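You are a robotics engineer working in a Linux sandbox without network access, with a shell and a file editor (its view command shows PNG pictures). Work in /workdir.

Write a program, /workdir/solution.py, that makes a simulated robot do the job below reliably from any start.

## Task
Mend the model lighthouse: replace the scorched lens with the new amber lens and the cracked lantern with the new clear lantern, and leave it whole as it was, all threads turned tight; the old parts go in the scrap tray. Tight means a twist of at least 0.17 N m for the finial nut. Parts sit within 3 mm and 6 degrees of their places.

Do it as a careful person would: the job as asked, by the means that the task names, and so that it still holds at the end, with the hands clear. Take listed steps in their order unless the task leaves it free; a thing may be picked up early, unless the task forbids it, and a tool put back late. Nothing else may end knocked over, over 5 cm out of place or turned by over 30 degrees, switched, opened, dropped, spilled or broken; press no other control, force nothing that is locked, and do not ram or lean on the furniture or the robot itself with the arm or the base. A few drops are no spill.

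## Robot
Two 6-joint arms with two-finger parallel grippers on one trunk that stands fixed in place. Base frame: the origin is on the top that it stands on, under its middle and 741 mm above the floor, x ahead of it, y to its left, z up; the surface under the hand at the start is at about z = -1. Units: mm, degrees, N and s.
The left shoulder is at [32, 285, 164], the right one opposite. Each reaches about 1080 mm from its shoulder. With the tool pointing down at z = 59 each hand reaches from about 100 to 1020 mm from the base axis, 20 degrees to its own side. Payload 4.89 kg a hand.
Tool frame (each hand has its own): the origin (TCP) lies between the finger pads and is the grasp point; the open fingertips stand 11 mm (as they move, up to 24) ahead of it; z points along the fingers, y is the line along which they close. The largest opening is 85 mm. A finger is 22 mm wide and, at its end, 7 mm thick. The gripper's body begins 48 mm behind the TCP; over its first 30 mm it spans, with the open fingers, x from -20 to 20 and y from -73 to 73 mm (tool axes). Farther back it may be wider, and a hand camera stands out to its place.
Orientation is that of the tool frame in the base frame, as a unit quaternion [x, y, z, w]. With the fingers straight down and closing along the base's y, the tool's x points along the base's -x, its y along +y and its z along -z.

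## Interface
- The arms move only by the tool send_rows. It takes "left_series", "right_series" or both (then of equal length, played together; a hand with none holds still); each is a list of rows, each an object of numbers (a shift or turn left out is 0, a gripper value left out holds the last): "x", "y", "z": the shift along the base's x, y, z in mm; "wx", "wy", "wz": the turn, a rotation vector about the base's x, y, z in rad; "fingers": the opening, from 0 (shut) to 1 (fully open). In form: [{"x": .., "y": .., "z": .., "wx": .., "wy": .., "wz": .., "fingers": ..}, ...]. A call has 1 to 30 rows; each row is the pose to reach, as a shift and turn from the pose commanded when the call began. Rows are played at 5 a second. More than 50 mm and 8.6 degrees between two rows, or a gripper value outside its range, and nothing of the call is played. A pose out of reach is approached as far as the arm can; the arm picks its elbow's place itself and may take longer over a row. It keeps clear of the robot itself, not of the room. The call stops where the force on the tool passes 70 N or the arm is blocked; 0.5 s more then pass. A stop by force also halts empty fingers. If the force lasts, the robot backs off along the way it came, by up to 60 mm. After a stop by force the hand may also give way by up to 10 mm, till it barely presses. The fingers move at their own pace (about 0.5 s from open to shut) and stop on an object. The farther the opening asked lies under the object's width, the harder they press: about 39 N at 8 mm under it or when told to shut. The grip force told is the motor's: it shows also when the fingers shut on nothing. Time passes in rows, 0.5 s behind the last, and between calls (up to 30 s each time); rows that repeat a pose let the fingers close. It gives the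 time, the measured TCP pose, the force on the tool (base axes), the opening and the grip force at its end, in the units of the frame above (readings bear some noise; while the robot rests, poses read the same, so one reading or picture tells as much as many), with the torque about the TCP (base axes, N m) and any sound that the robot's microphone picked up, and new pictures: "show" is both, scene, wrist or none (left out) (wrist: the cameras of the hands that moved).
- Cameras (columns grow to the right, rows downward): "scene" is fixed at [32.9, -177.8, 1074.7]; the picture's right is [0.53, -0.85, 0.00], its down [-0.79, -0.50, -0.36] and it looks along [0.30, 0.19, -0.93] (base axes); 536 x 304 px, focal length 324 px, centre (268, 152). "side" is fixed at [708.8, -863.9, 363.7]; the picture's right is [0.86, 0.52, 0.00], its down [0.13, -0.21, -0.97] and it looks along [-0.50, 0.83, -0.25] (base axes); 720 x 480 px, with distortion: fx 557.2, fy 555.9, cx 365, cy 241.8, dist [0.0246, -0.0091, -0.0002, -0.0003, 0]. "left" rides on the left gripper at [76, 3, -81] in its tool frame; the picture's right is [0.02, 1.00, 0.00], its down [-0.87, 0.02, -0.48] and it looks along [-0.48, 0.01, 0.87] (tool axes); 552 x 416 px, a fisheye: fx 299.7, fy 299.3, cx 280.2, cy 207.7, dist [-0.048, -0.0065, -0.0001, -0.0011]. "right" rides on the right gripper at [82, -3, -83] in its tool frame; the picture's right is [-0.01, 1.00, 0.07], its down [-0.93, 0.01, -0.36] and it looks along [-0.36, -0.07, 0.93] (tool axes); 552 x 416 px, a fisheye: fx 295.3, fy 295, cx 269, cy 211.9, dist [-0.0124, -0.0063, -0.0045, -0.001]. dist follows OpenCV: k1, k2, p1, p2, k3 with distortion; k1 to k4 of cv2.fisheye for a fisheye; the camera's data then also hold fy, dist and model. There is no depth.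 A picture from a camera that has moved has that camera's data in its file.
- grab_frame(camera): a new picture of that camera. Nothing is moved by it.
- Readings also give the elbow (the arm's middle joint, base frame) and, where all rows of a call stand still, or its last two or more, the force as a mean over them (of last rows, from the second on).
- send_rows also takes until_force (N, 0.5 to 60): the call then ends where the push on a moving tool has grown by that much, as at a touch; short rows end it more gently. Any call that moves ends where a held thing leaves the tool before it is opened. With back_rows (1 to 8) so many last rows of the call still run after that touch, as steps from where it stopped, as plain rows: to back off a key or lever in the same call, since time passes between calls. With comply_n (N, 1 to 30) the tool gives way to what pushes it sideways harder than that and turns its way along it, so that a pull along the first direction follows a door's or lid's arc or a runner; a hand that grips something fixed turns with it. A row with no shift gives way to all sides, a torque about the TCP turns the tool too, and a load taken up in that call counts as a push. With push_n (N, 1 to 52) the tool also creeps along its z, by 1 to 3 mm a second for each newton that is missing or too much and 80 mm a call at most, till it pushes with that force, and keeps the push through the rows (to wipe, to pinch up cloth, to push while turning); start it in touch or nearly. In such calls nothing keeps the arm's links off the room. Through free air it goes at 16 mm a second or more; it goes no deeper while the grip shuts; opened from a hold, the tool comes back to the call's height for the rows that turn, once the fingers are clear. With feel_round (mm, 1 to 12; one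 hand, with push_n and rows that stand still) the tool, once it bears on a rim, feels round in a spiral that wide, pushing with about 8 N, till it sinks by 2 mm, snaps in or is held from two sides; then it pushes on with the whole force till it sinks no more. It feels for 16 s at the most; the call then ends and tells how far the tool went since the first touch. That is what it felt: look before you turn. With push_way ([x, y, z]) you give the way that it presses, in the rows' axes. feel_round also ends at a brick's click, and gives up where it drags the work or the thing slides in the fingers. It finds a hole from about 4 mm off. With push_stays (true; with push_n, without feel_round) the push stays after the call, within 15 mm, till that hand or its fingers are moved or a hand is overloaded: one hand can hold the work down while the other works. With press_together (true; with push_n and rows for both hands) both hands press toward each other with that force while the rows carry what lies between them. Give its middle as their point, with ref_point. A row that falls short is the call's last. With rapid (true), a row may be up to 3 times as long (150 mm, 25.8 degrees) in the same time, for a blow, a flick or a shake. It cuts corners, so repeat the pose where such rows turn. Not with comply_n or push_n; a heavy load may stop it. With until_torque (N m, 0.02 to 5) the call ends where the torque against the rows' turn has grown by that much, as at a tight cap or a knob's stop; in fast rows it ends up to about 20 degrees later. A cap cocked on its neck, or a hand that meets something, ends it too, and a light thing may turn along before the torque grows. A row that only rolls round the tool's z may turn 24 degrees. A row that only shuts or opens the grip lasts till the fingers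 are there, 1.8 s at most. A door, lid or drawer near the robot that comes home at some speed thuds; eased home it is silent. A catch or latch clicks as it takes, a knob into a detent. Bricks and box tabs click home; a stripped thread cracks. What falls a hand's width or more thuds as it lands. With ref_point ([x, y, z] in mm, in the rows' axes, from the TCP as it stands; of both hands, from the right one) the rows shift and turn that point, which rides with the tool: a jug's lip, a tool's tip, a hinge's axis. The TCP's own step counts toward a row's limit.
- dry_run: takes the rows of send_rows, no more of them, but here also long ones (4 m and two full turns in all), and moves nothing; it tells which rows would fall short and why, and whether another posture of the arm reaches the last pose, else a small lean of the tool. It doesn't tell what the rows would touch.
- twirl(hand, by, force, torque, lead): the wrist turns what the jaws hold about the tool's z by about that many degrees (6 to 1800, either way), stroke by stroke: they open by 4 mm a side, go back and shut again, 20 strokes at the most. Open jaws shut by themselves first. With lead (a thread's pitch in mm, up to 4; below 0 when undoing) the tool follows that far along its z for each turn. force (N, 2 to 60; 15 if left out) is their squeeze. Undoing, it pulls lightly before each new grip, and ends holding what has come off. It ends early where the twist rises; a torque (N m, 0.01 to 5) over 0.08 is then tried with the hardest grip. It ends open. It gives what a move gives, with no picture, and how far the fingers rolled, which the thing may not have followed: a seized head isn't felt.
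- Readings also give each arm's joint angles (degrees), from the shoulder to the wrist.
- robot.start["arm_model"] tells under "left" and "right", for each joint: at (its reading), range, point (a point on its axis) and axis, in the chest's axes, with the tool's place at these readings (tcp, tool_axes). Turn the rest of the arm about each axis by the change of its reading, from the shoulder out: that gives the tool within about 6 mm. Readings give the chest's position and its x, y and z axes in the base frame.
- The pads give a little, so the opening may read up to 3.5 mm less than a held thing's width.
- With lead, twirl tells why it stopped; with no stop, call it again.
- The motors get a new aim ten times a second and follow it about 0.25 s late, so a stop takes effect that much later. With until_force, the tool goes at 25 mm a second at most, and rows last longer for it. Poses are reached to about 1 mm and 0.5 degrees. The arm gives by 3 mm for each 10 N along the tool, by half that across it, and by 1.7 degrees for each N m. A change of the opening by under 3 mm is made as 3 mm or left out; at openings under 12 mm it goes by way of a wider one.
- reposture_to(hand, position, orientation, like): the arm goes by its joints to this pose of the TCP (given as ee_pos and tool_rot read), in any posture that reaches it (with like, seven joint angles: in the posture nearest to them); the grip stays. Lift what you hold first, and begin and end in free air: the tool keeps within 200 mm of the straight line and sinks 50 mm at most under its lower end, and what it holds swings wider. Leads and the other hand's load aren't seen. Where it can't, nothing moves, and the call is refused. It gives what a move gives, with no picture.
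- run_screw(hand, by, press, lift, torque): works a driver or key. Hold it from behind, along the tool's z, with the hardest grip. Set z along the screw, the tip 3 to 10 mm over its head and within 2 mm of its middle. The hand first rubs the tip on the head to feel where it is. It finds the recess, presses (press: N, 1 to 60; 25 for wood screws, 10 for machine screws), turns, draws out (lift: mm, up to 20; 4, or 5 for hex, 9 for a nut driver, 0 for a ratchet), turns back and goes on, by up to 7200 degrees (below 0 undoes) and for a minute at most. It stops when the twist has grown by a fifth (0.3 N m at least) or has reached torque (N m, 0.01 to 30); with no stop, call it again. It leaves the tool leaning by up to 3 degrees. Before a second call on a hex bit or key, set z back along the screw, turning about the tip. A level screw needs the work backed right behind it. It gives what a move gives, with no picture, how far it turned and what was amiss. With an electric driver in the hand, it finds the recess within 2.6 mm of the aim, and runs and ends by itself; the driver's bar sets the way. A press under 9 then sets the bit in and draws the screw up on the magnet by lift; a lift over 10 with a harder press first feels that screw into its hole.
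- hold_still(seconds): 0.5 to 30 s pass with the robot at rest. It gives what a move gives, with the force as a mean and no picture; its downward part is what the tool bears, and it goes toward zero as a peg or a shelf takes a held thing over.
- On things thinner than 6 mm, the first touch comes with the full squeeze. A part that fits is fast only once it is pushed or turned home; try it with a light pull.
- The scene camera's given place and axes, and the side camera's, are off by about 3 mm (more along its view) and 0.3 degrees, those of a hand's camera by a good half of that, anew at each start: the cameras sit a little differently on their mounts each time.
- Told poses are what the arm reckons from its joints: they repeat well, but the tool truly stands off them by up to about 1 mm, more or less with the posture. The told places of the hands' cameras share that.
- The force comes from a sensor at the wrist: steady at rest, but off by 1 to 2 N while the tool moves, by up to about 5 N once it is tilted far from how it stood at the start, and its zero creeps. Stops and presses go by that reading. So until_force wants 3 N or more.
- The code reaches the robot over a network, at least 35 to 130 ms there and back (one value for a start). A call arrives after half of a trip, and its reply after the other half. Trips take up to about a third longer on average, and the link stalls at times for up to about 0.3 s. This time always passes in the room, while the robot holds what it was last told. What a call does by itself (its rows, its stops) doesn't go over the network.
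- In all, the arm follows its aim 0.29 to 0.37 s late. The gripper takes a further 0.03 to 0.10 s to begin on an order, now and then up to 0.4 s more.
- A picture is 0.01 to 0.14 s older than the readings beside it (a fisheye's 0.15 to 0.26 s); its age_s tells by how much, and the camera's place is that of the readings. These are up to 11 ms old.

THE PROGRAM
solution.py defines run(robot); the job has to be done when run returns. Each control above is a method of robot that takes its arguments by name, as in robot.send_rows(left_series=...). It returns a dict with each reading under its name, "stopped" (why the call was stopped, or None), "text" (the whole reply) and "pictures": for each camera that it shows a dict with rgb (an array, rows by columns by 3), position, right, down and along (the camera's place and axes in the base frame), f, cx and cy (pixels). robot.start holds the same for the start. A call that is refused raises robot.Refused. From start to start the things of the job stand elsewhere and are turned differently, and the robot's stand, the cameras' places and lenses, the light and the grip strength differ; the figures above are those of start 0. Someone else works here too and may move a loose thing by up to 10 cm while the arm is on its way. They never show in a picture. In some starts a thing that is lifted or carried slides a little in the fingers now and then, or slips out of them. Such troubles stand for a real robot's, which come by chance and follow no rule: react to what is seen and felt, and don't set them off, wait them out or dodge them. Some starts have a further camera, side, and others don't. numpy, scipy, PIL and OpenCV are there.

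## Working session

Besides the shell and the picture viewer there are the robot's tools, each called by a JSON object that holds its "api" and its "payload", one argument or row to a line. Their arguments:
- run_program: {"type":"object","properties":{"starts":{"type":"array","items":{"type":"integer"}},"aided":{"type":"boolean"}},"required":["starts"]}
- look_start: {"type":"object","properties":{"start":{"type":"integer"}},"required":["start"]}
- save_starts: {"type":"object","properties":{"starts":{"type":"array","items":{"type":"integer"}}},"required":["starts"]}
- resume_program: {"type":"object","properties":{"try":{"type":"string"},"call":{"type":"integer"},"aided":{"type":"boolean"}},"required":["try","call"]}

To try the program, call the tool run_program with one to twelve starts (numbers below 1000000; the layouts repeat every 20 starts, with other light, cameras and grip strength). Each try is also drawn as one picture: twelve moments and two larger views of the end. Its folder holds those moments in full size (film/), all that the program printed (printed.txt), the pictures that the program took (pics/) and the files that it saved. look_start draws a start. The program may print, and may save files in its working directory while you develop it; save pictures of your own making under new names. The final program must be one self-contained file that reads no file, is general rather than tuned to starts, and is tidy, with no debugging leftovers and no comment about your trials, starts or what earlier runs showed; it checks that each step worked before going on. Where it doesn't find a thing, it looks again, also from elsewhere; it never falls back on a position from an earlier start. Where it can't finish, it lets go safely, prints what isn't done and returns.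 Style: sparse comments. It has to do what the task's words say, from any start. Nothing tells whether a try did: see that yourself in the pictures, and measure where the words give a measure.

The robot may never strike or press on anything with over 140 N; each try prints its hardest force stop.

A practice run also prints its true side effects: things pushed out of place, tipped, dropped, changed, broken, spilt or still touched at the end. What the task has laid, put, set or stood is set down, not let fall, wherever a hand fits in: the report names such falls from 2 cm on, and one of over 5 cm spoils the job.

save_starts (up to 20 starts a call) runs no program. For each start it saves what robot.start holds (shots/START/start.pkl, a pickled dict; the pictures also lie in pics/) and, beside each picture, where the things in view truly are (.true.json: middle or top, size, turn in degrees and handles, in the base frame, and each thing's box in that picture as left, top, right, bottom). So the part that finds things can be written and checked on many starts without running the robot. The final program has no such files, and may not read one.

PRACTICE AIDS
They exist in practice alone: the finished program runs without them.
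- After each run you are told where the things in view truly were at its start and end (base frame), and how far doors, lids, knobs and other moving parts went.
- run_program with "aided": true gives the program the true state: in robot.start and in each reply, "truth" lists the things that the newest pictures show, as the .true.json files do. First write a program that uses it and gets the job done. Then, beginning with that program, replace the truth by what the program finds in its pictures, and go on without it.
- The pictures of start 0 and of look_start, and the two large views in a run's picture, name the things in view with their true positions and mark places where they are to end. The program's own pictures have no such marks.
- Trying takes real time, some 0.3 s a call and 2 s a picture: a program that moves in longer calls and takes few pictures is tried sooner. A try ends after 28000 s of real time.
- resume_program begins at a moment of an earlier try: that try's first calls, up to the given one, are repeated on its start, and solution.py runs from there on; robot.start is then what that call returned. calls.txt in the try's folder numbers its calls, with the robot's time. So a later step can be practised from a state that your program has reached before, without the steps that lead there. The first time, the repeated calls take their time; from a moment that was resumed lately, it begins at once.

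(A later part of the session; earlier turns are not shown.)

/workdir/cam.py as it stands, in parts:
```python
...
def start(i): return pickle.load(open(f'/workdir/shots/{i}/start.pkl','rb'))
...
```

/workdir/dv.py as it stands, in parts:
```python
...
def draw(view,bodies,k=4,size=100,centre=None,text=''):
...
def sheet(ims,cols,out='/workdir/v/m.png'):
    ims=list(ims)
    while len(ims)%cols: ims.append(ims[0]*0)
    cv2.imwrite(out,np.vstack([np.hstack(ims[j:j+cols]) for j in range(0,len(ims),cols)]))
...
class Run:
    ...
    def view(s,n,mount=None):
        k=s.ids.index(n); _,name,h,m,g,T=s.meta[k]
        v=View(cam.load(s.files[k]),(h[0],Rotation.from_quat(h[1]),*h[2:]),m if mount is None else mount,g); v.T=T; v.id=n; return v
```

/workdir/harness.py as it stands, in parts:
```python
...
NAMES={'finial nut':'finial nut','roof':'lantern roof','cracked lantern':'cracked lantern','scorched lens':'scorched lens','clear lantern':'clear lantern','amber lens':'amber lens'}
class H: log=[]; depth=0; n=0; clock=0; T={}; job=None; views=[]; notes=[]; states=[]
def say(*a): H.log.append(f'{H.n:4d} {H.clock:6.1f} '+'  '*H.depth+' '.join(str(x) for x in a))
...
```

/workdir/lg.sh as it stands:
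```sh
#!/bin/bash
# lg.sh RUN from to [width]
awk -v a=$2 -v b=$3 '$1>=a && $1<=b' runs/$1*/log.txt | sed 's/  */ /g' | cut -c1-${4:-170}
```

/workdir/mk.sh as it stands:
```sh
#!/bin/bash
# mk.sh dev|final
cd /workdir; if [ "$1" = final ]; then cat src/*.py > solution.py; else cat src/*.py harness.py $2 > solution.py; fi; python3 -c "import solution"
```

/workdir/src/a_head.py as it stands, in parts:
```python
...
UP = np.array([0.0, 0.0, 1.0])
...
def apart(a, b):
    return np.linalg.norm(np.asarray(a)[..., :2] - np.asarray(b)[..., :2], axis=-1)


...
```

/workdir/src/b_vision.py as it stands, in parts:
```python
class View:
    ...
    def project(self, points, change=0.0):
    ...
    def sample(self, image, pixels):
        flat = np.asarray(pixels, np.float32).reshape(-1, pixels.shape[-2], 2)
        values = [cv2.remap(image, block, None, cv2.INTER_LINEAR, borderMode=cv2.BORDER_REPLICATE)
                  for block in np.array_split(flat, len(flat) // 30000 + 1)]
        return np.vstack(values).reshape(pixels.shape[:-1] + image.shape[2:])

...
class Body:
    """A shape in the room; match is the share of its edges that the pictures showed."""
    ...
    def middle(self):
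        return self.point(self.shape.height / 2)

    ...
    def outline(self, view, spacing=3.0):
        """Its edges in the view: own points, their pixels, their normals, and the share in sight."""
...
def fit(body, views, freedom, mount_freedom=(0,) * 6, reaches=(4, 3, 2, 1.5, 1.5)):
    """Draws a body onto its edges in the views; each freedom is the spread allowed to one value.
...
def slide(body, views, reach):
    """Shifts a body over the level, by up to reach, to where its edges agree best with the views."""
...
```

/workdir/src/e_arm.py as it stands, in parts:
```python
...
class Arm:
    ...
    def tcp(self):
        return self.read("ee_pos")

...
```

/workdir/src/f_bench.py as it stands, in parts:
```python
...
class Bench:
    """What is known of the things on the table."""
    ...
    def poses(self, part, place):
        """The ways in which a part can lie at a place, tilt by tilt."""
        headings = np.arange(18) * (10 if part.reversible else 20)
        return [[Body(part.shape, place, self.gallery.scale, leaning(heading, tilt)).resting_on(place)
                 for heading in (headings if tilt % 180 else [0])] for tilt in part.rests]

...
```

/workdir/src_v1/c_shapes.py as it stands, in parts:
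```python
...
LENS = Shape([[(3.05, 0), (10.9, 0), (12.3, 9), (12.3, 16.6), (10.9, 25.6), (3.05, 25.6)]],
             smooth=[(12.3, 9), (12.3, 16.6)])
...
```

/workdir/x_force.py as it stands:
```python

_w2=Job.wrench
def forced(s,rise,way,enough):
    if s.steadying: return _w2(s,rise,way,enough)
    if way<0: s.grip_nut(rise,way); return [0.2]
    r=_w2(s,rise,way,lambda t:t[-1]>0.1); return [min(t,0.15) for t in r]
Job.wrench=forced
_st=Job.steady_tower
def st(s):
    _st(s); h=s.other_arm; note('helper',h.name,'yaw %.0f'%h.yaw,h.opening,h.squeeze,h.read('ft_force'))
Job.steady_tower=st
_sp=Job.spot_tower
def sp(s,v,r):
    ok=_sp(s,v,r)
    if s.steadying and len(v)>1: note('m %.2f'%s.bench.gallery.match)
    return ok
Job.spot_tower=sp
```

```bash
cd /workdir; ./lg.sh 043_start56 203 224 175 | grep -vE 'recover|withdraw'
```

```text
 204 290.7 fit [V204] -> [B([342.94 -37.73 123.68] s0.975 t0.0 m0.86),[0. 0. 0. 0. 0. 0.]]
 204 290.7 load B([342.94 -37.73 123.68] s0.975 t0.0 m0.86) mid [342.93 -37.73 133.67] in hand [ 0.01 0.05 22.62] lantern roof@204 [343.0, -38.0, 133.0] z[123.0, 143.0] yaw-83
 205 293.3 > r 9 {'until_force': 9} [342.8, -37.8, 187.3] j7 -153.0 F [-1.0, 0.0, 0.1] Tz -0.01 w 53.4 g 29.2 
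 205 293.3 set_aside 
 205 293.3 set_down . 
 205 293.3 handiest . roof 
 206 293.3 <- handiest P([475.99 -51.87 16.05] y193 p0 w53 c0)
 206 293.3 travel [475.99 -51.87 66.05] 192.55 0.07 
 207 294.5 > r 2 [342.3, -37.9, 233.0] j7 -153.2 F [-0.7, -0.2, -0.5] Tz 0.0 w 53.4 g 28.7 
 208 296.1 > r 4 [476.6, -51.6, 233.2] j7 -165.0 F [-0.7, -0.2, -0.6] Tz -0.02 w 53.4 g 29.2 
 209 297.8 > r 5 [475.6, -51.7, 66.1] j7 -164.9 F [-0.7, -0.1, -0.3] Tz 0.0 w 53.4 g 28.9 
 209 297.8 check_load 
 211 298.9 fit [V211] -> [B([475.96 -51.55 43.87] s0.975 t0.6 m0.93),[0. 0. 0. 0. 0. 0.]]
 211 298.9 load B([475.96 -51.55 43.87] s0.975 t0.6 m0.93) mid [475.96 -51.65 53.87] in hand [ 0.14 -0.07 22.63] lantern roof@211 [476.0, -52.0, 53.0] z[43.0, 63.0] yaw-81.0 t
 212 301.6 > r 9 {'until_force': 5} [476.1, -51.9, 23.6] j7 -164.9 F [-1.0, 0.0, -0.3] Tz 0.01 w 48.8 g 0.1 stopped in row 9 (right hand): the held thing left the tool; the co
 212 301.6 !! TROUBLE in set_down : the roof did not come to stand
 214 308.0 > r 23 [475.8, -51.9, 249.9] j7 -164.9 F [-0.4, 0.0, -0.3] Tz 0.0 w 48.8 g 0.0 
 214 308.0 park roof 
 214 308.0 employ . 
 214 308.0 take roof 
 214 308.0 pick_up roof 
 214 308.0 find roof 
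 215 309.3 > r 3 [475.6, -52.2, 339.7] j7 -164.9 F [-0.3, -0.3, -0.5] Tz -0.02 w 48.8 g 0.1 
 216 315.1 > r 25 [310.7, -219.5, 450.1] j7 13.8 F [-0.7, -0.2, 0.1] Tz -0.01 w 48.8 g 0.0 
 218 316.1 sightings [roof,V218] -> [B([471.54 -53.35 -6.79] s0.975 t0.0 m0.76)] lantern roof@218 [476.0, -52.0, 2.0] z[-8.0, 12.0] yaw-89.0 tilt0
 219 318.2 > r 6 [309.3, 0.3, 449.7] j7 43.3 F [-0.5, -0.2, 0.2] Tz 0.01 w 48.8 g 0.1 
 221 319.3 sightings [roof,V221] -> [B([474.06 -52.95 -6.79] s0.975 t0.0 m0.74)] lantern roof@221 [476.0, -52.0, 2.0] z[-8.0, 12.0] yaw-89.0 tilt0
 222 321.4 > r 6 [309.7, 220.1, 450.9] j7 57.6 F [-0.6, 0.1, -0.1] Tz 0.0 w 48.8 g 0.0 
 224 322.5 sightings [roof,V224] -> [B([472.49 -50.81 -6.79] s0.975 t0.0 m0.76)] lantern roof@224 [476.0, -52.0, 2.0] z[-8.0, 12.0] yaw-89.0 tilt0
 224 322.5 hover roof [472.49 -50.81 -6.79] 
 224 322.5 employ . 
 224 322.5 handiest . roof 
```

```bash
cd /workdir && cat > x_drops.py <<'E'

import random
class D: todo=None; count=0; last=None; rng=None; quiet=0; name=None
_send=Arm.send
def send(s,poses,opening=None,**stops):
    j=H.job
    if D.rng is None:
        D.rng=random.Random(str(s.robot.start['right_ee_pos'])+str(s.robot.start['pictures']['right']['f'])+SALT)
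        D.todo={k:D.rng.randint(1,5) for k in D.rng.sample(CHOICE,NDROPS)}
    key=len(H.states)-1
    if j.held and key in D.todo and len(poses)>1 and opening is None:
        D.todo[key]-=1
        if D.todo[key]==0:
            del D.todo[key]; k=D.rng.randint(1,len(poses)-1)
            rows=s.rows(poses[:k+3])
            for r in rows[s.name+'_series'][k:]: r['fingers']=(s.opening+10)/85
            s.reading=s.robot.send_rows(**rows); note('DROP',j.held.name,s.tcp.round()); D.name=j.held.name
            _send(s,[(s.tcp,s.rotation)],j.held_width-4.5); D.quiet=1
            return True
    return _send(s,poses,opening,**stops)
Arm.send=send
_note=note
def note(*a):
    if a[0]=='TROUBLE in' and D.quiet: D.quiet=0; return say(*a)
    if 'thud' in str(a[0]) or a[0] in('-','pecks'): return say(*a)
    _note(*a)
_lk=Bench.likeliest
def lk(s,part,*a):
    r=_lk(s,part,*a); t=H.T.get(NAMES[part.name])
    if D.name==part.name and t: note(' lies',t['centre'],t['tilt'],'seen',r.middle.round(),'t%.0f m%.2f'%(r.tilt,r.match)); D.name=None
    return r
Bench.likeliest=lk
SALT='a'; NDROPS=3; CHOICE=[1,2,3,4,5,6,7,8]
E
./mk.sh dev x_drops.py
```

```text
(no output)
```

{"api": "run_program", "payload": {
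  "starts": [40,42,43,45,47,49,55,57],
  "aided": true
}}

```text
start 40: the program ran to its end; ended at 471 s after 355 calls; force stops 0; side effects: lh old lens was dropped, not set down; picture: runs/044_start40/film.png
truly, at the start (base frame, mm): lighthouse tower middle [178.0, -48.0, 77.0], turned -122.0 degrees; amber lens middle [208.0, 191.0, 15.0], turned 10.0 degrees; clear lantern middle [226.0, 132.0, 21.0], turned 160.0 degrees; lantern roof middle [177.0, -48.0, 135.0], turned -122.0 degrees; finial nut middle [177.0, -48.0, 156.0], turned -122.0 degrees; cracked lantern middle [177.0, -48.0, 107.0], turned -122.0 degrees; scrap tray top [297.0, -332.0, 3.0], turned -87.0 degrees; book middle [433.0, 56.0, 99.0], turned -73.0 degrees; polishing cloth middle [361.0, -510.0, 17.0], its own corners [[441.0, -525.0, 0.0], [453.0, -450.0, 11.0], [252.0, -516.0, 0.0], [341.0, -627.0, 0.0]], 29% lying open; scrap tray middle [297.0, -332.0, 11.0], turned -87.0 degrees
truly, at the end (base frame, mm): lighthouse tower middle [178.0, -49.0, 77.0], turned -121.0 degrees; amber lens middle [208.0, 191.0, 15.0], turned 10.0 degrees; clear lantern middle [226.0, 132.0, 21.0], turned 160.0 degrees; lantern roof middle [307.0, -80.0, 9.0], turned -114.0 degrees; finial nut middle [252.0, -161.0, 10.0], turned 67.0 degrees; scorched lens middle [288.0, -319.0, 15.0], turned -141.0 degrees; cracked lantern middle [310.0, -357.0, 20.0], turned -162.0 degrees; scrap tray top [297.0, -332.0, 3.0], turned -87.0 degrees; scrap tray middle [297.0, -332.0, 11.0], turned -87.0 degrees; polishing cloth middle [361.0, -510.0, 17.0], its own corners [[441.0, -525.0, 0.0], [453.0, -450.0, 11.0], [252.0, -516.0, 0.0], [341.0, -627.0, 0.0]], 29% lying open;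 book middle [433.0, 56.0, 99.0], turned -73.0 degrees
Stopped: the scorched lens has moved. Not done: put the scorched lens in the scrap tray; fit the amber lens; fit the clear lantern; put the roof back; screw the finial nut tight; check that the cracked lantern is in the tray; check that the scorched lens is in the tray.
[198] DROP cracked lantern [ 310. -308.   65.]
[215]  lies [311.0, -308.0, 20.0] 0 seen [ 311. -307.   21.] t0 m0.81
[257] DROP scorched lens [ 296. -324.  240.]
[274]  lies [288.0, -319.0, 15.0] 0 seen [ 288. -318.   16.] t0 m0.85
[278] TROUBLE in pick_up : the scorched lens has moved
[297] TROUBLE in pick_up : the scorched lens has moved
[316] TROUBLE in pick_up : the scorched lens has moved
[335] TROUBLE in pick_up : the scorched lens has moved
[354] TROUBLE in pick_up : the scorched lens has moved
cpu 9

start 42: the program ran to its end; ended at 1156 s after 1103 calls; force stops 0; side effects: none; picture: runs/044_start42/film.png
truly, at the start (base frame, mm): lighthouse tower middle [341.0, 43.0, 78.0], turned -66.0 degrees; amber lens middle [273.0, 340.0, 13.0], turned 143.0 degrees; clear lantern middle [323.0, 234.0, 19.0], turned -146.0 degrees; lantern roof middle [340.0, 42.0, 137.0], turned -66.0 degrees; finial nut middle [340.0, 42.0, 159.0], turned -66.0 degrees; cracked lantern middle [340.0, 42.0, 109.0], turned -66.0 degrees; scrap tray top [350.0, -143.0, 0.0], turned -83.0 degrees; water jug middle [560.0, 74.0, 101.0], turned 85.0 degrees; scrap tray middle [350.0, -143.0, 9.0], turned -83.0 degrees; spares tray middle [301.0, 291.0, 2.0], turned -84.0 degrees; polishing cloth middle [420.0, -380.0, 14.0], its own corners [[500.0, -397.0, -3.0], [514.0, -322.0, 9.0], [312.0, -383.0, -3.0], [397.0, -496.0, -3.0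]], 29% lying open
truly, at the end (base frame, mm): 
Stopped: the roof will not stand upright. Not done: take off the roof; put the cracked lantern in the scrap tray; put the scorched lens in the scrap tray; fit the amber lens; fit the clear lantern; put the roof back; screw the finial nut tight; check that the cracked lantern is in the tray; check that the scorched lens is in the tray.
[161] DROP roof [220. 104.  69.]
[179]  lies [128.0, 106.0, 6.0] 180 seen [128. 105.   5.] t179 m0.89
[363] TROUBLE in take : the roof will not stand upright
[547] TROUBLE in take : the roof will not stand upright
[731] TROUBLE in take : the roof will not stand upright
[917] TROUBLE in take : the roof will not stand upright
[1101] TROUBLE in take : the roof will not stand upright
cpu 76

start 43: the program ran to its end; ended at 830 s after 681 calls; force stops 0; side effects: none; picture: runs/044_start43/film.png
truly, at the start (base frame, mm): lighthouse tower middle [177.0, -85.0, 78.0], turned -128.0 degrees; amber lens middle [195.0, 238.0, 13.0], turned -17.0 degrees; clear lantern middle [220.0, 128.0, 18.0], turned -27.0 degrees; lantern roof middle [176.0, -85.0, 137.0], turned -128.0 degrees; finial nut middle [176.0, -85.0, 159.0], turned -128.0 degrees; cracked lantern middle [176.0, -85.0, 109.0], turned -128.0 degrees; scrap tray top [220.0, -284.0, 0.0], turned -73.0 degrees; water jug middle [468.0, -110.0, 101.0], turned -166.0 degrees; pen pot middle [482.0, -456.0, 45.0], turned 121.0 degrees; polishing cloth middle [295.0, -484.0, 14.0], its own corners [[374.0, -505.0, -3.0], [392.0, -431.0, 9.0], [187.0, -482.0, -3.0], [266.0, -599.0, -3.0]], 29% lying open
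truly, at the end (base frame, mm): lighthouse tower middle [177.0, -86.0, 78.0], turned -124.0 degrees; amber lens middle [176.0, -85.0, 110.0], turned -13.0 degrees; clear lantern middle [177.0, -85.0, 109.0], turned -24.0 degrees; lantern roof middle [177.0, -85.0, 137.0], turned -145.0 degrees; finial nut middle [177.0, -85.0, 159.0], turned 50.0 degrees; scorched lens middle [228.0, -240.0, 13.0], turned -128.0 degrees; cracked lantern middle [242.0, -311.0, 19.0], turned -161.0 degrees; scrap tray top [220.0, -284.0, 0.0], turned -73.0 degrees; water jug middle [468.0, -110.0, 101.0], turned -166.0 degrees
The lighthouse is mended.
[141] DROP finial nut [296. -23.  77.]
[159]  lies [301.0, -8.0, 9.0] 90 seen [301.  -7.  10.] t90 m0.88
[235] DROP roof [ 316. -108.   38.]
[253]  lies [314.0, -108.0, 6.0] 0 seen [ 314. -108.    8.] t0 m0.90
[321] DROP scorched lens [176. -84. 180.]
[664] + g83 21 26 28
[666] cling 2.2
cpu 17

start 45: the program ran to its end; ended at 315 s after 210 calls; force stops 0; side effects: none; picture: runs/044_start45/film.png
truly, at the start (base frame, mm): lighthouse tower middle [345.0, -16.0, 75.0], turned -93.0 degrees; amber lens middle [354.0, 281.0, 8.0], turned 106.0 degrees; clear lantern middle [382.0, 171.0, 14.0], turned -127.0 degrees; lantern roof middle [344.0, -16.0, 137.0], turned -93.0 degrees; finial nut middle [344.0, -16.0, 159.0], turned -93.0 degrees; cracked lantern middle [344.0, -16.0, 107.0], turned -93.0 degrees; scrap tray top [400.0, -222.0, -5.0], turned -96.0 degrees; small spray bottle middle [567.0, 278.0, 104.0], turned -21.0 degrees; red t-shirt middle [474.0, 482.0, 32.0], its own corners (two of the hem, then the upper outer ends) [[473.0, 556.0, -3.0], [491.0, 471.0, -3.0], [371.0, 464.0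, -4.0], [555.0, 538.0, -4.0]], the middle of its top edge [404.0, 408.0, 0.0], 16% lying open; spares tray middle [366.0, 229.0, -3.0], turned -91.0 degrees; shirt basket middle [465.0, 486.0, 20.0], turned -178.0 degrees; scrap tray middle [400.0, -222.0, 4.0], turned -96.0 degrees
truly, at the end (base frame, mm): lighthouse tower middle [344.0, -16.0, 75.0], turned -90.0 degrees; amber lens middle [354.0, 281.0, 8.0], turned 106.0 degrees; clear lantern middle [382.0, 171.0, 14.0], turned -127.0 degrees; lantern roof middle [344.0, -17.0, 137.0], turned -90.0 degrees; finial nut middle [412.0, 0.0, 2.0], turned -115.0 degrees; cracked lantern middle [344.0, -17.0, 107.0], turned -90.0 degrees; scrap tray top [400.0, -222.0, -5.0], turned -96.0 degrees; scrap tray middle [400.0, -222.0, 4.0], turned -96.0 degrees; spares tray middle [366.0, 229.0, -3.0], turned -91.0 degrees; small spray bottle middle [567.0, 278.0, 104.0], turned -21.0 degrees
Stopped: the fingers met something beside the finial nut. Not done: take off the finial nut; take off the roof; put the cracked lantern in the scrap tray; put the scorched lens in the scrap tray; fit the amber lens; fit the clear lantern; put the roof back; screw the finial nut tight; check that the cracked lantern is in the tray; check that the scorched lens is in the tray.
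[116] DROP finial nut [472. -57. 233.]
[134]  lies [412.0, 0.0, 2.0] 141 seen [412.  -1.   4.] t141 m0.77
[143] TROUBLE in lower_round : the fingers met something beside the finial nut
[160] TROUBLE in lower_round : the fingers met something beside the finial nut
[176] TROUBLE in lower_round : the fingers met something beside the finial nut
[192] TROUBLE in lower_round : the fingers met something beside the finial nut
[208] TROUBLE in lower_round : the fingers met something beside the finial nut
cpu 5

start 47: the program ran to its end; ended at 936 s after 784 calls; force stops 0; side effects: none; picture: runs/044_start47/film.png
truly, at the start (base frame, mm): lighthouse tower middle [307.0, 53.0, 79.0], turned -133.0 degrees; amber lens middle [280.0, 329.0, 14.0], turned -142.0 degrees; clear lantern middle [295.0, 271.0, 20.0], turned -136.0 degrees; lantern roof middle [306.0, 53.0, 139.0], turned -133.0 degrees; finial nut middle [306.0, 53.0, 161.0], turned -133.0 degrees; cracked lantern middle [306.0, 53.0, 111.0], turned -133.0 degrees; scrap tray top [360.0, -200.0, 1.0], turned -79.0 degrees; book middle [593.0, 126.0, 97.0], turned -166.0 degrees; scrap tray middle [360.0, -200.0, 10.0], turned -79.0 degrees; red t-shirt middle [408.0, 517.0, 39.0], its own corners (two of the hem, then the upper outer ends) [[402.0, 591.0, 3.0], [426.0, 507.0, 3.0], [306.0, 492.0, 2.0], [484.0, 579.0, 2.0]], the middle of its top edge [344.0, 438.0, 6.0], 16% lying open; shirt basket middle [399.0, 520.0, 26.0], turned -174.0 degrees; polishing cloth middle [462.0, -403.0, 15.0], its own corners [[542.0, -415.0, -2.0], [552.0, -340.0, 10.0], [354.0, -412.0, -2.0], [446.0, -520.0, -2.0]], 29% lying open
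truly, at the end (base frame, mm): lighthouse tower middle [308.0, 54.0, 79.0], turned -133.0 degrees; amber lens middle [307.0, 54.0, 111.0], turned -133.0 degrees; clear lantern middle [307.0, 54.0, 110.0], turned -136.0 degrees; lantern roof middle [307.0, 54.0, 139.0], turned -139.0 degrees; finial nut middle [307.0, 54.0, 161.0], turned 29.0 degrees; scorched lens middle [367.0, -137.0, 14.0], turned 170.0 degrees; cracked lantern middle [372.0, -225.0, 20.0], turned -148.0 degrees; scrap tray top [360.0, -200.0, 1.0], turned -79.0 degrees
The lighthouse is mended.
[131] TROUBLE in travel : the right arm did not get to [440.  60. 238.]
[167] DROP finial nut [442.  83. 204.]
[185]  lies [391.0, 112.0, 8.0] 141 seen [391. 113.   8.] t141 m0.83
[337] DROP roof [200. -27.  43.]
[355]  lies [201.0, -27.0, 7.0] 0 seen [200. -28.   8.] t0 m0.88
[433] DROP scorched lens [ 366. -145.   82.]
[451]  lies [368.0, -145.0, 14.0] 0 seen [ 367. -145.   14.] t0 m0.85
[604] TROUBLE in peck : the roof did not meet the tower
[611] slid roof [-4.15 -0.53 -0.84] tilt 2.0 m0.31
[769] + g56 14 19 26 24 30
cpu 24

start 49: the program ran to its end; ended at 858 s after 654 calls; force stops 0; side effects: none; picture: runs/044_start49/film.png
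truly, at the start (base frame, mm): lighthouse tower middle [274.0, -37.0, 75.0], turned -79.0 degrees; amber lens middle [206.0, 320.0, 8.0], turned -134.0 degrees; clear lantern middle [188.0, 242.0, 14.0], turned -74.0 degrees; lantern roof middle [273.0, -38.0, 137.0], turned -79.0 degrees; finial nut middle [273.0, -38.0, 159.0], turned -79.0 degrees; cracked lantern middle [273.0, -38.0, 107.0], turned -79.0 degrees; scrap tray top [269.0, -220.0, -5.0], turned -82.0 degrees; small spray bottle middle [461.0, 212.0, 104.0], turned -4.0 degrees; red t-shirt middle [371.0, 475.0, 33.0], its own corners (two of the hem, then the upper outer ends) [[374.0, 548.0, -3.0], [386.0, 462.0, -3.0], [266.0, 464.0, -4.0], [454.0, 525.0, -4.0]], the middle of its top edge [296.0, 405.0, 0.0], 16% lying open; scrap tray middle [269.0, -220.0, 4.0], turned -82.0 degrees
truly, at the end (base frame, mm): lighthouse tower middle [275.0, -36.0, 75.0], turned -80.0 degrees; amber lens middle [275.0, -36.0, 108.0], turned -139.0 degrees; clear lantern middle [275.0, -37.0, 107.0], turned -77.0 degrees; lantern roof middle [275.0, -36.0, 136.0], turned -49.0 degrees; finial nut middle [275.0, -37.0, 159.0], turned 108.0 degrees; scorched lens middle [281.0, -174.0, 8.0], turned -78.0 degrees; cracked lantern middle [281.0, -246.0, 14.0], turned -138.0 degrees; scrap tray top [269.0, -220.0, -5.0], turned -82.0 degrees
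The lighthouse is mended.
[125] clings 5
[131] clings 5
[137] clings 5
[143] clings 5
[149] clings 5
[155] clings 5
[183] DROP roof [216.  84.  38.]
[201]  lies [216.0, 82.0, 2.0] 0 seen [215.  82.   4.] t0 m0.80
[250] DROP cracked lantern [ 284. -252.   87.]
[268]  lies [285.0, -252.0, 14.0] 0 seen [ 284. -252.   16.] t0 m0.82
[289] slid cracked lantern [-0.3  -0.18  3.02] tilt 0.2 m0.81
[449] DROP roof [274. -37. 197.]
[470]  lies [237.0, 187.0, 10.0] 11 seen [237. 187.  12.] t10 m0.77
[639] + g31 14 18 18 18 20 30
cpu 20

start 55: the program ran to its end; ended at 932 s after 856 calls; force stops 0; side effects: none; picture: runs/044_start55/film.png
truly, at the start (base frame, mm): lighthouse tower middle [187.0, 42.0, 78.0], turned -68.0 degrees; amber lens middle [303.0, 280.0, 13.0], turned 21.0 degrees; clear lantern middle [338.0, 180.0, 19.0], turned 147.0 degrees; lantern roof middle [187.0, 41.0, 138.0], turned -68.0 degrees; finial nut middle [187.0, 41.0, 160.0], turned -68.0 degrees; cracked lantern middle [187.0, 41.0, 109.0], turned -68.0 degrees; scrap tray top [429.0, -172.0, 0.0], turned -84.0 degrees; cleaner bottle middle [650.0, -67.0, 122.0], turned 147.0 degrees; red t-shirt middle [430.0, 495.0, 37.0], its own corners (two of the hem, then the upper outer ends) [[423.0, 569.0, 2.0], [447.0, 485.0, 2.0], [328.0, 470.0, 1.0], [506.0, 557.0, 1.0]], the middle of its top edge [366.0, 416.0, 5.0], 16% lying open; shirt basket middle [420.0, 498.0, 25.0], turned -174.0 degrees; scrap tray middle [429.0, -172.0, 9.0], turned -84.0 degrees; spares tray middle [330.0, 241.0, 2.0], turned -78.0 degrees
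truly, at the end (base frame, mm): lighthouse tower middle [187.0, 42.0, 78.0], turned -68.0 degrees; amber lens middle [303.0, 280.0, 13.0], turned 21.0 degrees; clear lantern middle [338.0, 180.0, 19.0], turned 147.0 degrees; lantern roof middle [187.0, 42.0, 138.0], turned -71.0 degrees; finial nut middle [327.0, 46.0, 10.0], turned 102.0 degrees; cracked lantern middle [186.0, 41.0, 109.0], turned -68.0 degrees; scrap tray top [429.0, -172.0, 0.0], turned -84.0 degrees; spares tray middle [330.0, 241.0, 2.0], turned -78.0 degrees; scrap tray middle [429.0, -172.0, 9.0], turned -84.0 degrees; cleaner bottle middle [650.0, -67.0, 122.0], turned 147.0 degrees
Stopped: the right arm did not get to [324.  56.  69.]. Not done: take off the finial nut; take off the roof; put the cracked lantern in the scrap tray; put the scorched lens in the scrap tray; fit the amber lens; fit the clear lantern; put the roof back; screw the finial nut tight; check that the cracked lantern is in the tray; check that the scorched lens is in the tray.
[118] DROP finial nut [320.  56. 238.]
[135]  lies [395.0, 69.0, 7.0] 141 seen [394.  68.   8.] t141 m0.80
[263] TROUBLE in travel : the right arm did not get to [324.  55.  79.]
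[465] TROUBLE in take : the finial nut will not stand upright
[649] TROUBLE in take : the finial nut will not stand upright
[834] TROUBLE in take : the finial nut will not stand upright
[851] TROUBLE in pick_up : the right arm did not get to [324.  56.  69.]
cpu 30

start 57: the program ran to its end; ended at 691 s after 582 calls; force stops 0; side effects: none; picture: runs/044_start57/film.png
truly, at the start (base frame, mm): lighthouse tower middle [364.0, -20.0, 76.0], turned -120.0 degrees; amber lens middle [283.0, 243.0, 10.0], turned -117.0 degrees; clear lantern middle [291.0, 150.0, 16.0], turned 7.0 degrees; lantern roof middle [363.0, -20.0, 137.0], turned -120.0 degrees; finial nut middle [363.0, -20.0, 160.0], turned -120.0 degrees; cracked lantern middle [363.0, -20.0, 108.0], turned -120.0 degrees; scrap tray top [296.0, -253.0, -3.0], turned -103.0 degrees
truly, at the end (base frame, mm): lighthouse tower middle [364.0, -20.0, 76.0], turned -120.0 degrees; amber lens middle [363.0, -20.0, 109.0], turned -117.0 degrees; clear lantern middle [363.0, -19.0, 108.0], turned 7.0 degrees; lantern roof middle [363.0, -19.0, 137.0], turned -158.0 degrees; finial nut middle [609.0, -86.0, -604.0], turned 105.0 degrees; scorched lens middle [306.0, -302.0, 9.0], turned -16.0 degrees; cracked lantern middle [318.0, -224.0, 16.0], turned -138.0 degrees; scrap tray top [296.0, -253.0, -3.0], turned -103.0 degrees
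Stopped: the finial nut is not to be found. Not done: screw the finial nut tight; check that the cracked lantern is in the tray; check that the scorched lens is in the tray.
[140] DROP roof [363. -20. 194.]
[219] DROP scorched lens [ 308. -295.  235.]
[274]  lies [277.0, -300.0, 9.0] 90 seen [ 277. -300.   11.] t91 m0.73
[456] DROP finial nut [489. -68. 235.]
[473]  lies [609.0, -86.0, -604.0] 45 seen [ 336. -230.   11.] t90 m0.41
[483] TROUBLE in find : the finial nut is not to be found
[511] TROUBLE in find : the finial nut is not to be found
[536] TROUBLE in find : the finial nut is not to be found
[559] TROUBLE in find : the finial nut is not to be found
[582] TROUBLE in find : the finial nut is not to be found
cpu 19
```

```bash
cd /workdir
./lg.sh 044_start42 179 290 230 | grep -E "likeliest|<- handiest|load B" | sed 's/s0\.9[0-9]* //; s/lantern roof@//' | cut -c1-200
```

```text
 179 236.6 likeliest [roof,[122.48 105.38 -3.08],V179] -> B([128.27 104.71 15.11] t178.8 m0.89) 179 [128.0, 106.0, 6.0] z[-4.0, 16.0] yaw-67.0 tilt180
 180 236.6 <- handiest P([125.83 104.74 24.38] y-2 p0 w54 c37)
 189 246.1 load B([128.82 104.49 15.81] t179.6 m0.78) mid [128.9 104.49 5.78] in hand [-2.35 0.54 9.58] 189 [128.0, 105.0, 6.0] z[-4.0, 16.0] yaw-67.0 tilt180
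 191 247.5 <- handiest P([207.96 103.72 24.86] y-1 p30 w54 c0)
 196 253.5 load B([215.29 104.15 67.9 ] t149.3 m0.79) mid [220.42 104.02 59.28] in hand [-2.39 0. 9.6 ] 196 [220.0, 105.0, 59.0] z[32.0, 86.0] yaw-70.0 tilt150
 204 262.2 <- handiest P([220.21 103.7 19.49] y-1 p0 w54 c0)
 207 264.8 likeliest [roof,[220.21 103.7 -3.08],V207] -> B([228.95 102.98 16.54] t180.0 m0.92) 198 [220.0, 105.0, 10.0] z[-17.0, 36.0] yaw-70.0 tilt149
 208 264.8 <- handiest P([226.45 103.02 25.8 ] y-1 p0 w54 c37)
 217 274.3 load B([229.08 102.96 16.22] t180.0 m0.82) mid [229.08 102.96 6.19] in hand [-2.54 -0.18 9.89] 217 [229.0, 104.0, 6.0] z[-4.0, 16.0] yaw-69.0 tilt180
 219 275.7 <- handiest P([225.68 109.69 27.58] y44 p-31 w54 c0)
 224 282.1 load B([224.65 107.76 68.1 ] t149.0 m0.88) mid [220.9 104.21 59.49] in hand [-2.82 -0.14 9.73] 224 [221.0, 105.0, 59.0] z[33.0, 86.0] yaw-27.0 tilt149
 232 290.9 <- handiest P([220.19 104.06 19.49] y49 p0 w54 c0)
 235 293.6 likeliest [roof,[220.19 104.06 -3.08],V235] -> B([214.1 97.66 16.45] t180.0 m0.94) 235 [214.0, 99.0, 6.0] z[-4.0, 16.0] yaw-23.0 tilt180
 236 293.6 <- handiest P([212.46 95.78 25.72] y49 p0 w54 c37)
 245 303.0 load B([214.36 97.48 16.3 ] t180.0 m0.76) mid [214.35 97.47 6.3 ] in hand [-2.97 -0.01 9.21] 245 [215.0, 98.0, 6.0] z[-4.0, 17.0] yaw-23.0 tilt180
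 247 304.4 <- handiest P([225.24 109.09 27.14] y44 p-31 w54 c0)
 250 307.1 load B([223.34 107.35 68.25] t149.3 m0.87) mid [219.7 103.77 59.66] in hand [-2.96 -0.06 9.22] 250 [220.0, 104.0, 60.0] z[34.0, 86.0] yaw-30.0 tilt149
 258 315.9 <- handiest P([220.58 104.44 19.49] y39 p0 w54 c0)
 261 318.6 likeliest [roof,[220.58 104.44 -3.08],V261] -> B([215.33 100.16 16.43] t180.0 m0.93) 261 [216.0, 101.0, 6.0] z[-4.0, 16.0] yaw-21.0 tilt180
 262 318.6 <- handiest P([213.38 98.59 25.69] y39 p0 w54 c37)
 271 328.8 load B([215.17 99.65 16.57] t180.0 m0.84) mid [215.17 99.65 6.57] in hand [-2.21 -0.04 8.93] 271 [215.0, 101.0, 6.0] z[-4.0, 17.0] yaw-21.0 tilt180
 273 330.3 <- handiest P([225.62 109.46 26.51] y44 p-31 w54 c0)
 276 333.1 load B([222.41 107.1 67.48] t149.2 m0.81) mid [218.7 103.57 58.9 ] in hand [-1.64 -0.04 9.28] 276 [219.0, 104.0, 58.0] z[31.0, 86.0] yaw-19.0 tilt149
 284 341.9 <- handiest P([220.38 104.26 19.49] y49 p0 w54 c0)
 287 344.6 likeliest [roof,[220.38 104.26 -3.08],V287] -> B([219.88 98.4 16.39] t180.0 m0.96) 278 [221.0, 105.0, 10.0] z[-18.0, 37.0] yaw-19.0 tilt149
 288 344.6 <- handiest P([218.23 96.52 25.65] y49 p0 w54 c37)
```

```bash
cd /workdir && ./lg.sh 044_start55 135 330 230 | grep -E "likeliest|<- handiest.*p-[0-9]|load B" | sed 's/s0\.9[0-9]* //; s/finial nut@.*z\[.*\]//' | cut -c1-170; ./lg.sh 044_start55 262 263 330
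```

```text
 135 184.7 likeliest [finial nut,[394.53 67.44 -2.43],V135] -> B([401.11 66. 17.17] t140.7 m0.80)  yaw2.0 tilt141
 147 196.6 load B([401.35 65.59 16.44] t140.8 m0.64) mid [394.15 67.91 7.18] in hand [-9.6 -0.28 11.26]  yaw1.0 tilt140
 149 198.1 <- handiest P([334.3 53. 24.37] y-13 p-51 w25 c0)
 154 205.3 load B([331.12 53.41 60.03] t90.1 m0.72) mid [319.46 56.06 60.01] in hand [-9.5 -0.29 11.39]  yaw80.0 tilt89
 167 221.6 likeliest [finial nut,[319.75 55.97 -2.43],V167] -> B([330.82 53.65 9.89] t90.8 m0.85)  yaw77.0 tilt90
 182 241.5 load B([331.43 53.41 8.46] t90.7 m0.56) mid [319.81 56.36 8.32] in hand [ 8.26 -0.04 18.73]  yaw77.0 tilt90
 187 245.4 load B([332.05 53.23 60.19] t90.1 m0.68) mid [320.38 55.97 60.16] in hand [ 8.23 -0.13 18.73]  yaw81.0 tilt89
 198 258.0 likeliest [finial nut,[320.81 56.19 -2.43],V198] -> B([332.09 52.36 9.59] t89.5 m0.79)  yaw78.0 tilt90
 208 267.5 load B([332.23 52.57 9.38] t89.9 m0.63) mid [320.55 55.19 9.4 ] in hand [ 7.92 -0.19 18.95]  yaw78.0 tilt90
 210 269.0 <- handiest P([323.79 54.93 28.73] y167 p-0 w25 c0)
 213 271.3 load B([332.24 53.3 60.19] t90.0 m0.70) mid [320.56 55.94 60.2 ] in hand [ 8.1 -0.08 18.95]  yaw77.0 tilt90
 224 283.1 likeliest [finial nut,[320.25 56.5 -2.43],V224] -> B([331.93 53.65 9.66] t89.7 m0.81)  yaw77.0 tilt90
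 234 292.4 load B([331.54 53.36 8.92] t89.9 m0.66) mid [319.88 56.07 8.94] in hand [ 6.96 0.5 19.95]  yaw77.0 tilt90
 239 296.1 load B([332.07 53.1 60.2 ] t90.5 m0.65) mid [320.4 55.81 60.09] in hand [ 6.75 0.34 19.95]  yaw75.0 tilt91
 250 308.7 likeliest [finial nut,[320.15 56.28 -2.43],V250] -> B([332.15 53.43 9.62] t89.6 m0.77)  yaw78.0 tilt90
 260 317.9 load B([332.08 53.23 8.94] t89.6 m0.63) mid [320.42 55.94 9.03] in hand [ 7.56 0.17 19.65]  yaw78.0 tilt90
 262 319.5 <- handiest P([324.25 55.2 29.44] y167 p-0 w25 c0)
 283 348.1 likeliest [finial nut,[322.44 53.33 -2.43],V283] -> B([333.26 51.9 9.84] t90.5 m0.83)  yaw79.0 tilt90
 297 367.4 load B([333.75 51.34 8.75] t90.3 m0.61) mid [321.92 53.33 8.69] in hand [ 7.69 0.54 20.13]  yaw80.0 tilt90
 302 371.2 load B([331.81 53.11 60.07] t90.4 m0.61) mid [320.1 55.75 59.99] in hand [ 7.44 0.45 20.13]  yaw77.0 tilt89
 313 383.8 likeliest [finial nut,[320.19 56.53 -2.43],V313] -> B([331.24 47.56 9.51] t89.2 m0.77)  yaw77.0 tilt89
 323 393.2 load B([330.72 46.88 8.88] t88.4 m0.58) mid [319.19 50.11 9.22] in hand [ 7.1 -0.04 18.85]  yaw77.0 tilt89
 325 394.8 <- handiest P([324.15 55. 28.44] y167 p-2 w25 c0)
 328 397.1 load B([331.13 53.35 59.76] t89.7 m0.69) mid [319.46 56.04 59.81] in hand [ 7.28 -0.05 18.85]  yaw78.0 tilt90
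 262 319.5 <- handiest P([324.25 55.2 29.44] y167 p-0 w25 c0)
 262 319.5 travel [324.25 55.2 79.44] 167.05 -0.30 
 263 320.9 > r 1 [323.9, 55.7, 80.5] j7 -120.0 F [0.1, 0.2, -0.3] Tz 0.0 w 0.0 g 51.3 stopped in row 1 (right hand): the held thing left the tool; the comma 
 263 320.9 !! TROUBLE in travel : the right arm did not get to [324. 55. 79.]
 263 320.9 recover 
 263 320.9 withdraw 
```

```bash
cd /workdir && ./lg.sh 044_start40 274 278 200 | grep -E "slide|fit|coloured|<- hand"; ./lg.sh 044_start47 585 611 210 | grep -E "load B|foot over| > .*until" | cut -c1-190; python3 - <<'E'
from dv import *
R=Run('044_start40'); ims=[]
for n in (274,278):
    v=R.view(n); b=Body(LENS,np.array([288,-318.5,4.]),0.955); ims.append(draw(v,[b],3,130,text=str(n)))
R=Run('044_start47'); ids=[n for n in R.ids if 590<n<612]; print(ids)
for n in ids[-2:]:
    v=R.view(n); ims.append(draw(v,[],1.5,260,centre=v.project(v.hand[0]-20*UP),text=str(n)))
R=Run('044_start49')
for n in (125,131,155,161):
    v=R.view(n); ims.append(draw(v,[],2,195,centre=v.project(v.hand[0]-20*UP),text=str(n)))
sheet(ims,4)
E
```

```text
 274 365.8 coloured . -> True
 275 365.8 <- handiest P([ 287.75 -317.84 32.63] y-63 p0 w23 c0)
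 278 368.6 slide [V278] -> B([ 287.48 -317.32 4.25] s0.938 t0.0 m0.67)
 278 368.6 fit [V274,V278] -> [B([ 287.72 -317.92 3.49] s0.937 t0.0 m0.85),[0. 0. 0. 0. 0. 0.]]
 278 368.6 coloured . -> False
 587 675.4 load B([408.84 133.37 -2.92] s0.980 t0.1 m0.97) mid [408.83 133.37 7.12] in hand [-0.82 -0.26 22.72] lantern roof@587 [409.0, 133.0, 7.0] z[-3.0, 18.0] yaw-139.0 tilt0
 594 682.7 load B([327.73 11.52 186.72] s0.980 t1.5 m0.36) mid [327.86 11.28 196.76] in hand [-2.19 0.19 22.38] lantern roof@594 [328.0, 12.0, 208.0] z[196.0, 220.0] yaw-141.0 tilt3
 597 685.2 load B([306.76 53.83 174.23] s0.980 t1.2 m0.37) mid [306.82 53.62 184.27] in hand [-2.21 0.14 22.38] lantern roof@597 [307.0, 54.0, 195.0] z[183.0, 207.0] yaw-141.0 tilt3
 598 686.5 > r 3 {'until_force': 4} [308.4, 56.6, 188.7] j7 112.3 F [0.5, -0.5, -0.4] Tz 0.02 w 52.8 g 22.1 
 604 693.6 > r 8 {'until_force': 4} [308.5, 57.5, 173.1] j7 112.3 F [0.5, -0.7, 0.2] Tz 0.01 w 52.8 g 21.9 
 604 693.6 foot over gallery 63.49 over table 153.39
 611 701.3 load B([409.66 129.01 48.03] s0.980 t0.6 m0.31) mid [409.68 128.92 58.07] in hand [-6.36 -0.39 21.54] lantern roof@611 [408.0, 132.0, 74.0] z[60.0, 88.0] yaw-136.0 tilt8
[593, 594, 597, 611]
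```

View /workdir/v/m.png

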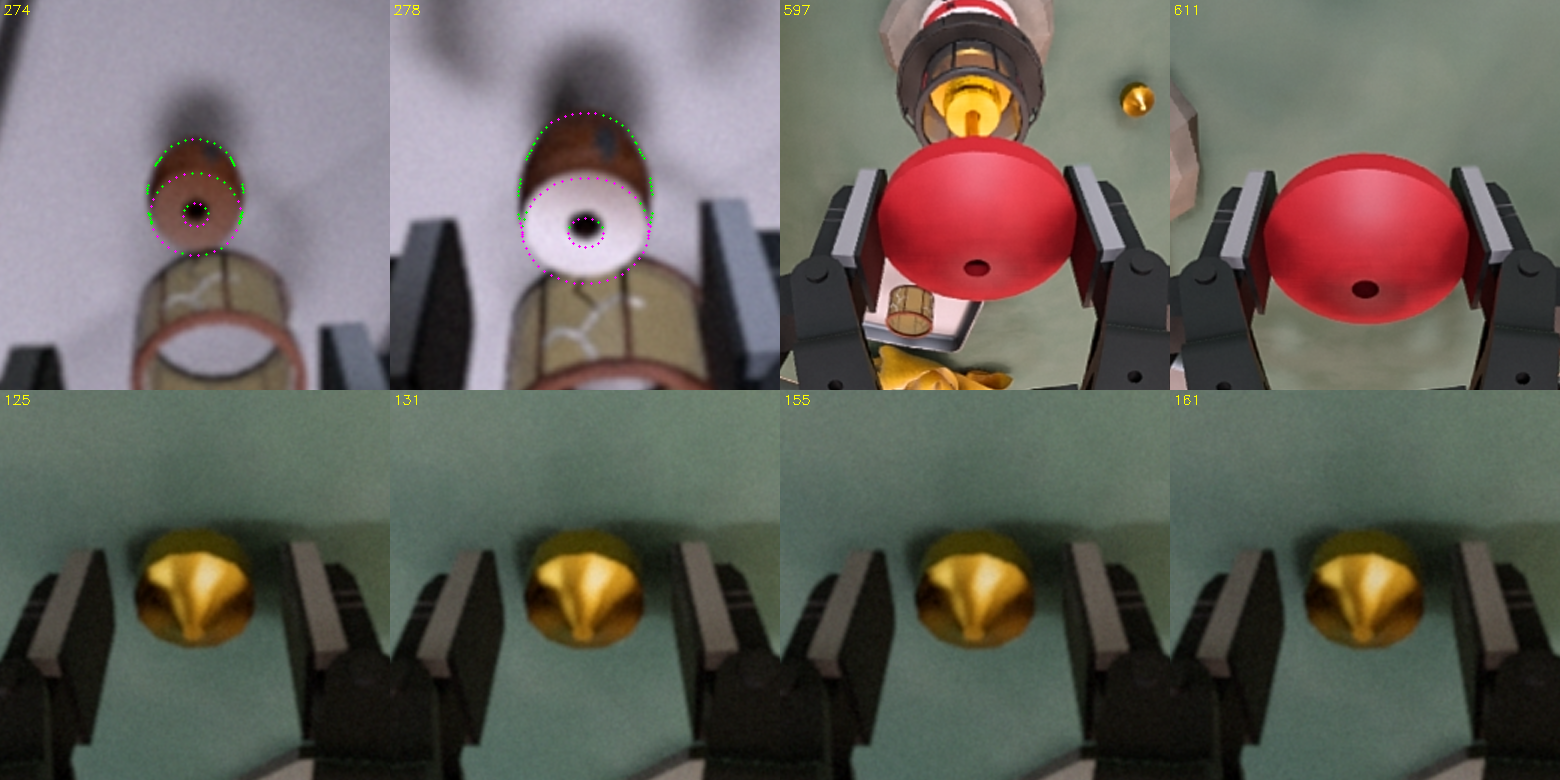

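```bash
cd /workdir
./lg.sh 044_start49 104 131 210 | grep -E "load B|foot over|let_go|fit" | cut -c1-180; cat > t10.py <<'E'
from dv import *
import sys
b=Bench(); N={'finial nut':b.nut,'lantern roof':b.roof,'cracked lantern':b.old_lantern,'scorched lens':b.old_lens,'amber lens':b.lens}
out={k:[] for k in N}
for r in sorted(glob.glob('runs/04[34]_*')+glob.glob('runs/039_*')):
    R=Run(r[5:])
    for m in R.meta:
        for k,p in N.items():
            t=m[5].get(k)
            if not t or t['tilt']>3 or apart(t['centre'],m[2][0])>15 or m[2][0][2]-t['centre'][2]>180 or m[2][2]<2*p.shape.radius+5: continue
            if k=='finial nut' and m[0]%4: continue
            v=R.view(m[0]); h=t['foot_top_z'][1]-t['foot_top_z'][0]
            body=Body(p.shape,np.array([*t['centre'][:2],t['centre'][2]-p.shape.height*.49+1]),.98)
            body=fit(slide(body,[v],4),[v],(2,2,1,0,0,3))[0]
            if body.match<.55: continue
            _,px,_,_=body.outline(v); px=.85*px+.15*v.project(body.middle)
            out[k].append([v.sample(c(v),px).mean() for c in(warm,yellow,brown,red)])
for k,a in out.items():
    a=np.array(a); print(k,len(a),'min',a.min(0),'max',a.max(0),'ratio min',(a/a[:,:1]).min(0)[1:],'max',(a/a[:,:1]).max(0)[1:])
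E
python3 t10.py
```

```text
 111 166.0 fit [V111] -> [B([273.9 -37.1 152.58] s1.004 t0.0 m0.15),[0. 0. 0. 0. 0. 0.]]
 112 166.0 fit [V112] -> [B([274. -36.93 152.58] s1.005 t0.0 m0.18),[0. 0. 0. 0. 0. 0.]]
 112 166.0 load B([274. -36.93 152.58] s1.005 t0.0 m0.18) mid [274. -36.93 164.89] in hand [ 0.21 -0.02 29.12] finial nut@112 [274.0, -37.0, 168.0] z[156.0, 181.0] yaw168.0 tilt0
 119 173.9 fit [V119] -> [B([356.2 67.93 43.98] s1.005 t0.7 m0.08),[0. 0. 0. 0. 0. 0.]]
 119 173.9 fit [V119] -> [B([356.74 68.51 43.69] s1.005 t1.5 m0.18),[0. 0. 0. 0. 0. 0.]]
 119 173.9 load B([356.74 68.51 43.69] s1.005 t1.5 m0.18) mid [356.41 68.49 55.99] in hand [ 1.09 -0.28 29.41] finial nut@119 [356.0, 68.0, 60.0] z[47.0, 72.0] yaw168.0 tilt1
 121 179.3 foot over gallery -98.94 over table -5.96
 121 179.3 let_go B([355.89 67.87 -12.43] s1.005 t0.1 m0.18) {'lift': 5}
 125 182.8 fit [V125] -> [B([355.89 67.87 -11.5 ] s1.005 t0.1 m0.18),[0. 0. 0. 0. 0. 0.]]
 125 182.8 fit [V125] -> [B([355.9 67.81 -6.67] s1.005 t0.1 m0.55),[0. 0. 0. 0. 0. 0.]]
 125 182.8 fit [V125] -> [B([358.9 62.69 -6.92] s1.005 t0.1 m0.17),[0. 0. 0. 0. 0. 0.]]
 125 182.8 fit [V125] -> [B([352.88 73.06 -8.01] s1.005 t0.1 m0.19),[0. 0. 0. 0. 0. 0.]]
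 131 188.7 fit [V131] -> [B([355.9 67.85 -12.2 ] s1.005 t0.1 m0.16),[0. 0. 0. 0. 0. 0.]]
 131 188.7 fit [V131] -> [B([355.9 67.82 -6.79] s1.005 t0.1 m0.56),[0. 0. 0. 0. 0. 0.]]
 131 188.7 fit [V131] -> [B([358.9 62.69 -7.32] s1.005 t0.1 m0.15),[0. 0. 0. 0. 0. 0.]]
 131 188.7 fit [V131] -> [B([352.89 73.05 -8. ] s1.005 t0.1 m0.21),[0. 0. 0. 0. 0. 0.]]
finial nut 154 min [0.85 0.59 0.   0.  ] max [1.   1.   0.74 0.22] ratio min [0.6 0.  0. ] max [1.   0.75 0.25]
lantern roof 311 min [0.87 0.   0.73 0.63] max [1.   0.22 1.   1.  ] ratio min [0.   0.76 0.64] max [0.22 1.   1.04]
cracked lantern 46 min [0.38 0.16 0.03 0.  ] max [1.   0.96 0.6  0.35] ratio min [0.42 0.09 0.  ] max [0.97 0.61 0.36]
scorched lens 84 min [0.22 0.02 0.09 0.01] max [1.   0.86 1.   0.93] ratio min [0.02 0.39 0.03] max [0.86 1.   0.93]
amber lens 179 min [0.43 0.37 0.   0.  ] max [1.   1.   0.53 0.22] ratio min [0.72 0.   0.  ] max [1.   0.53 0.22]
```

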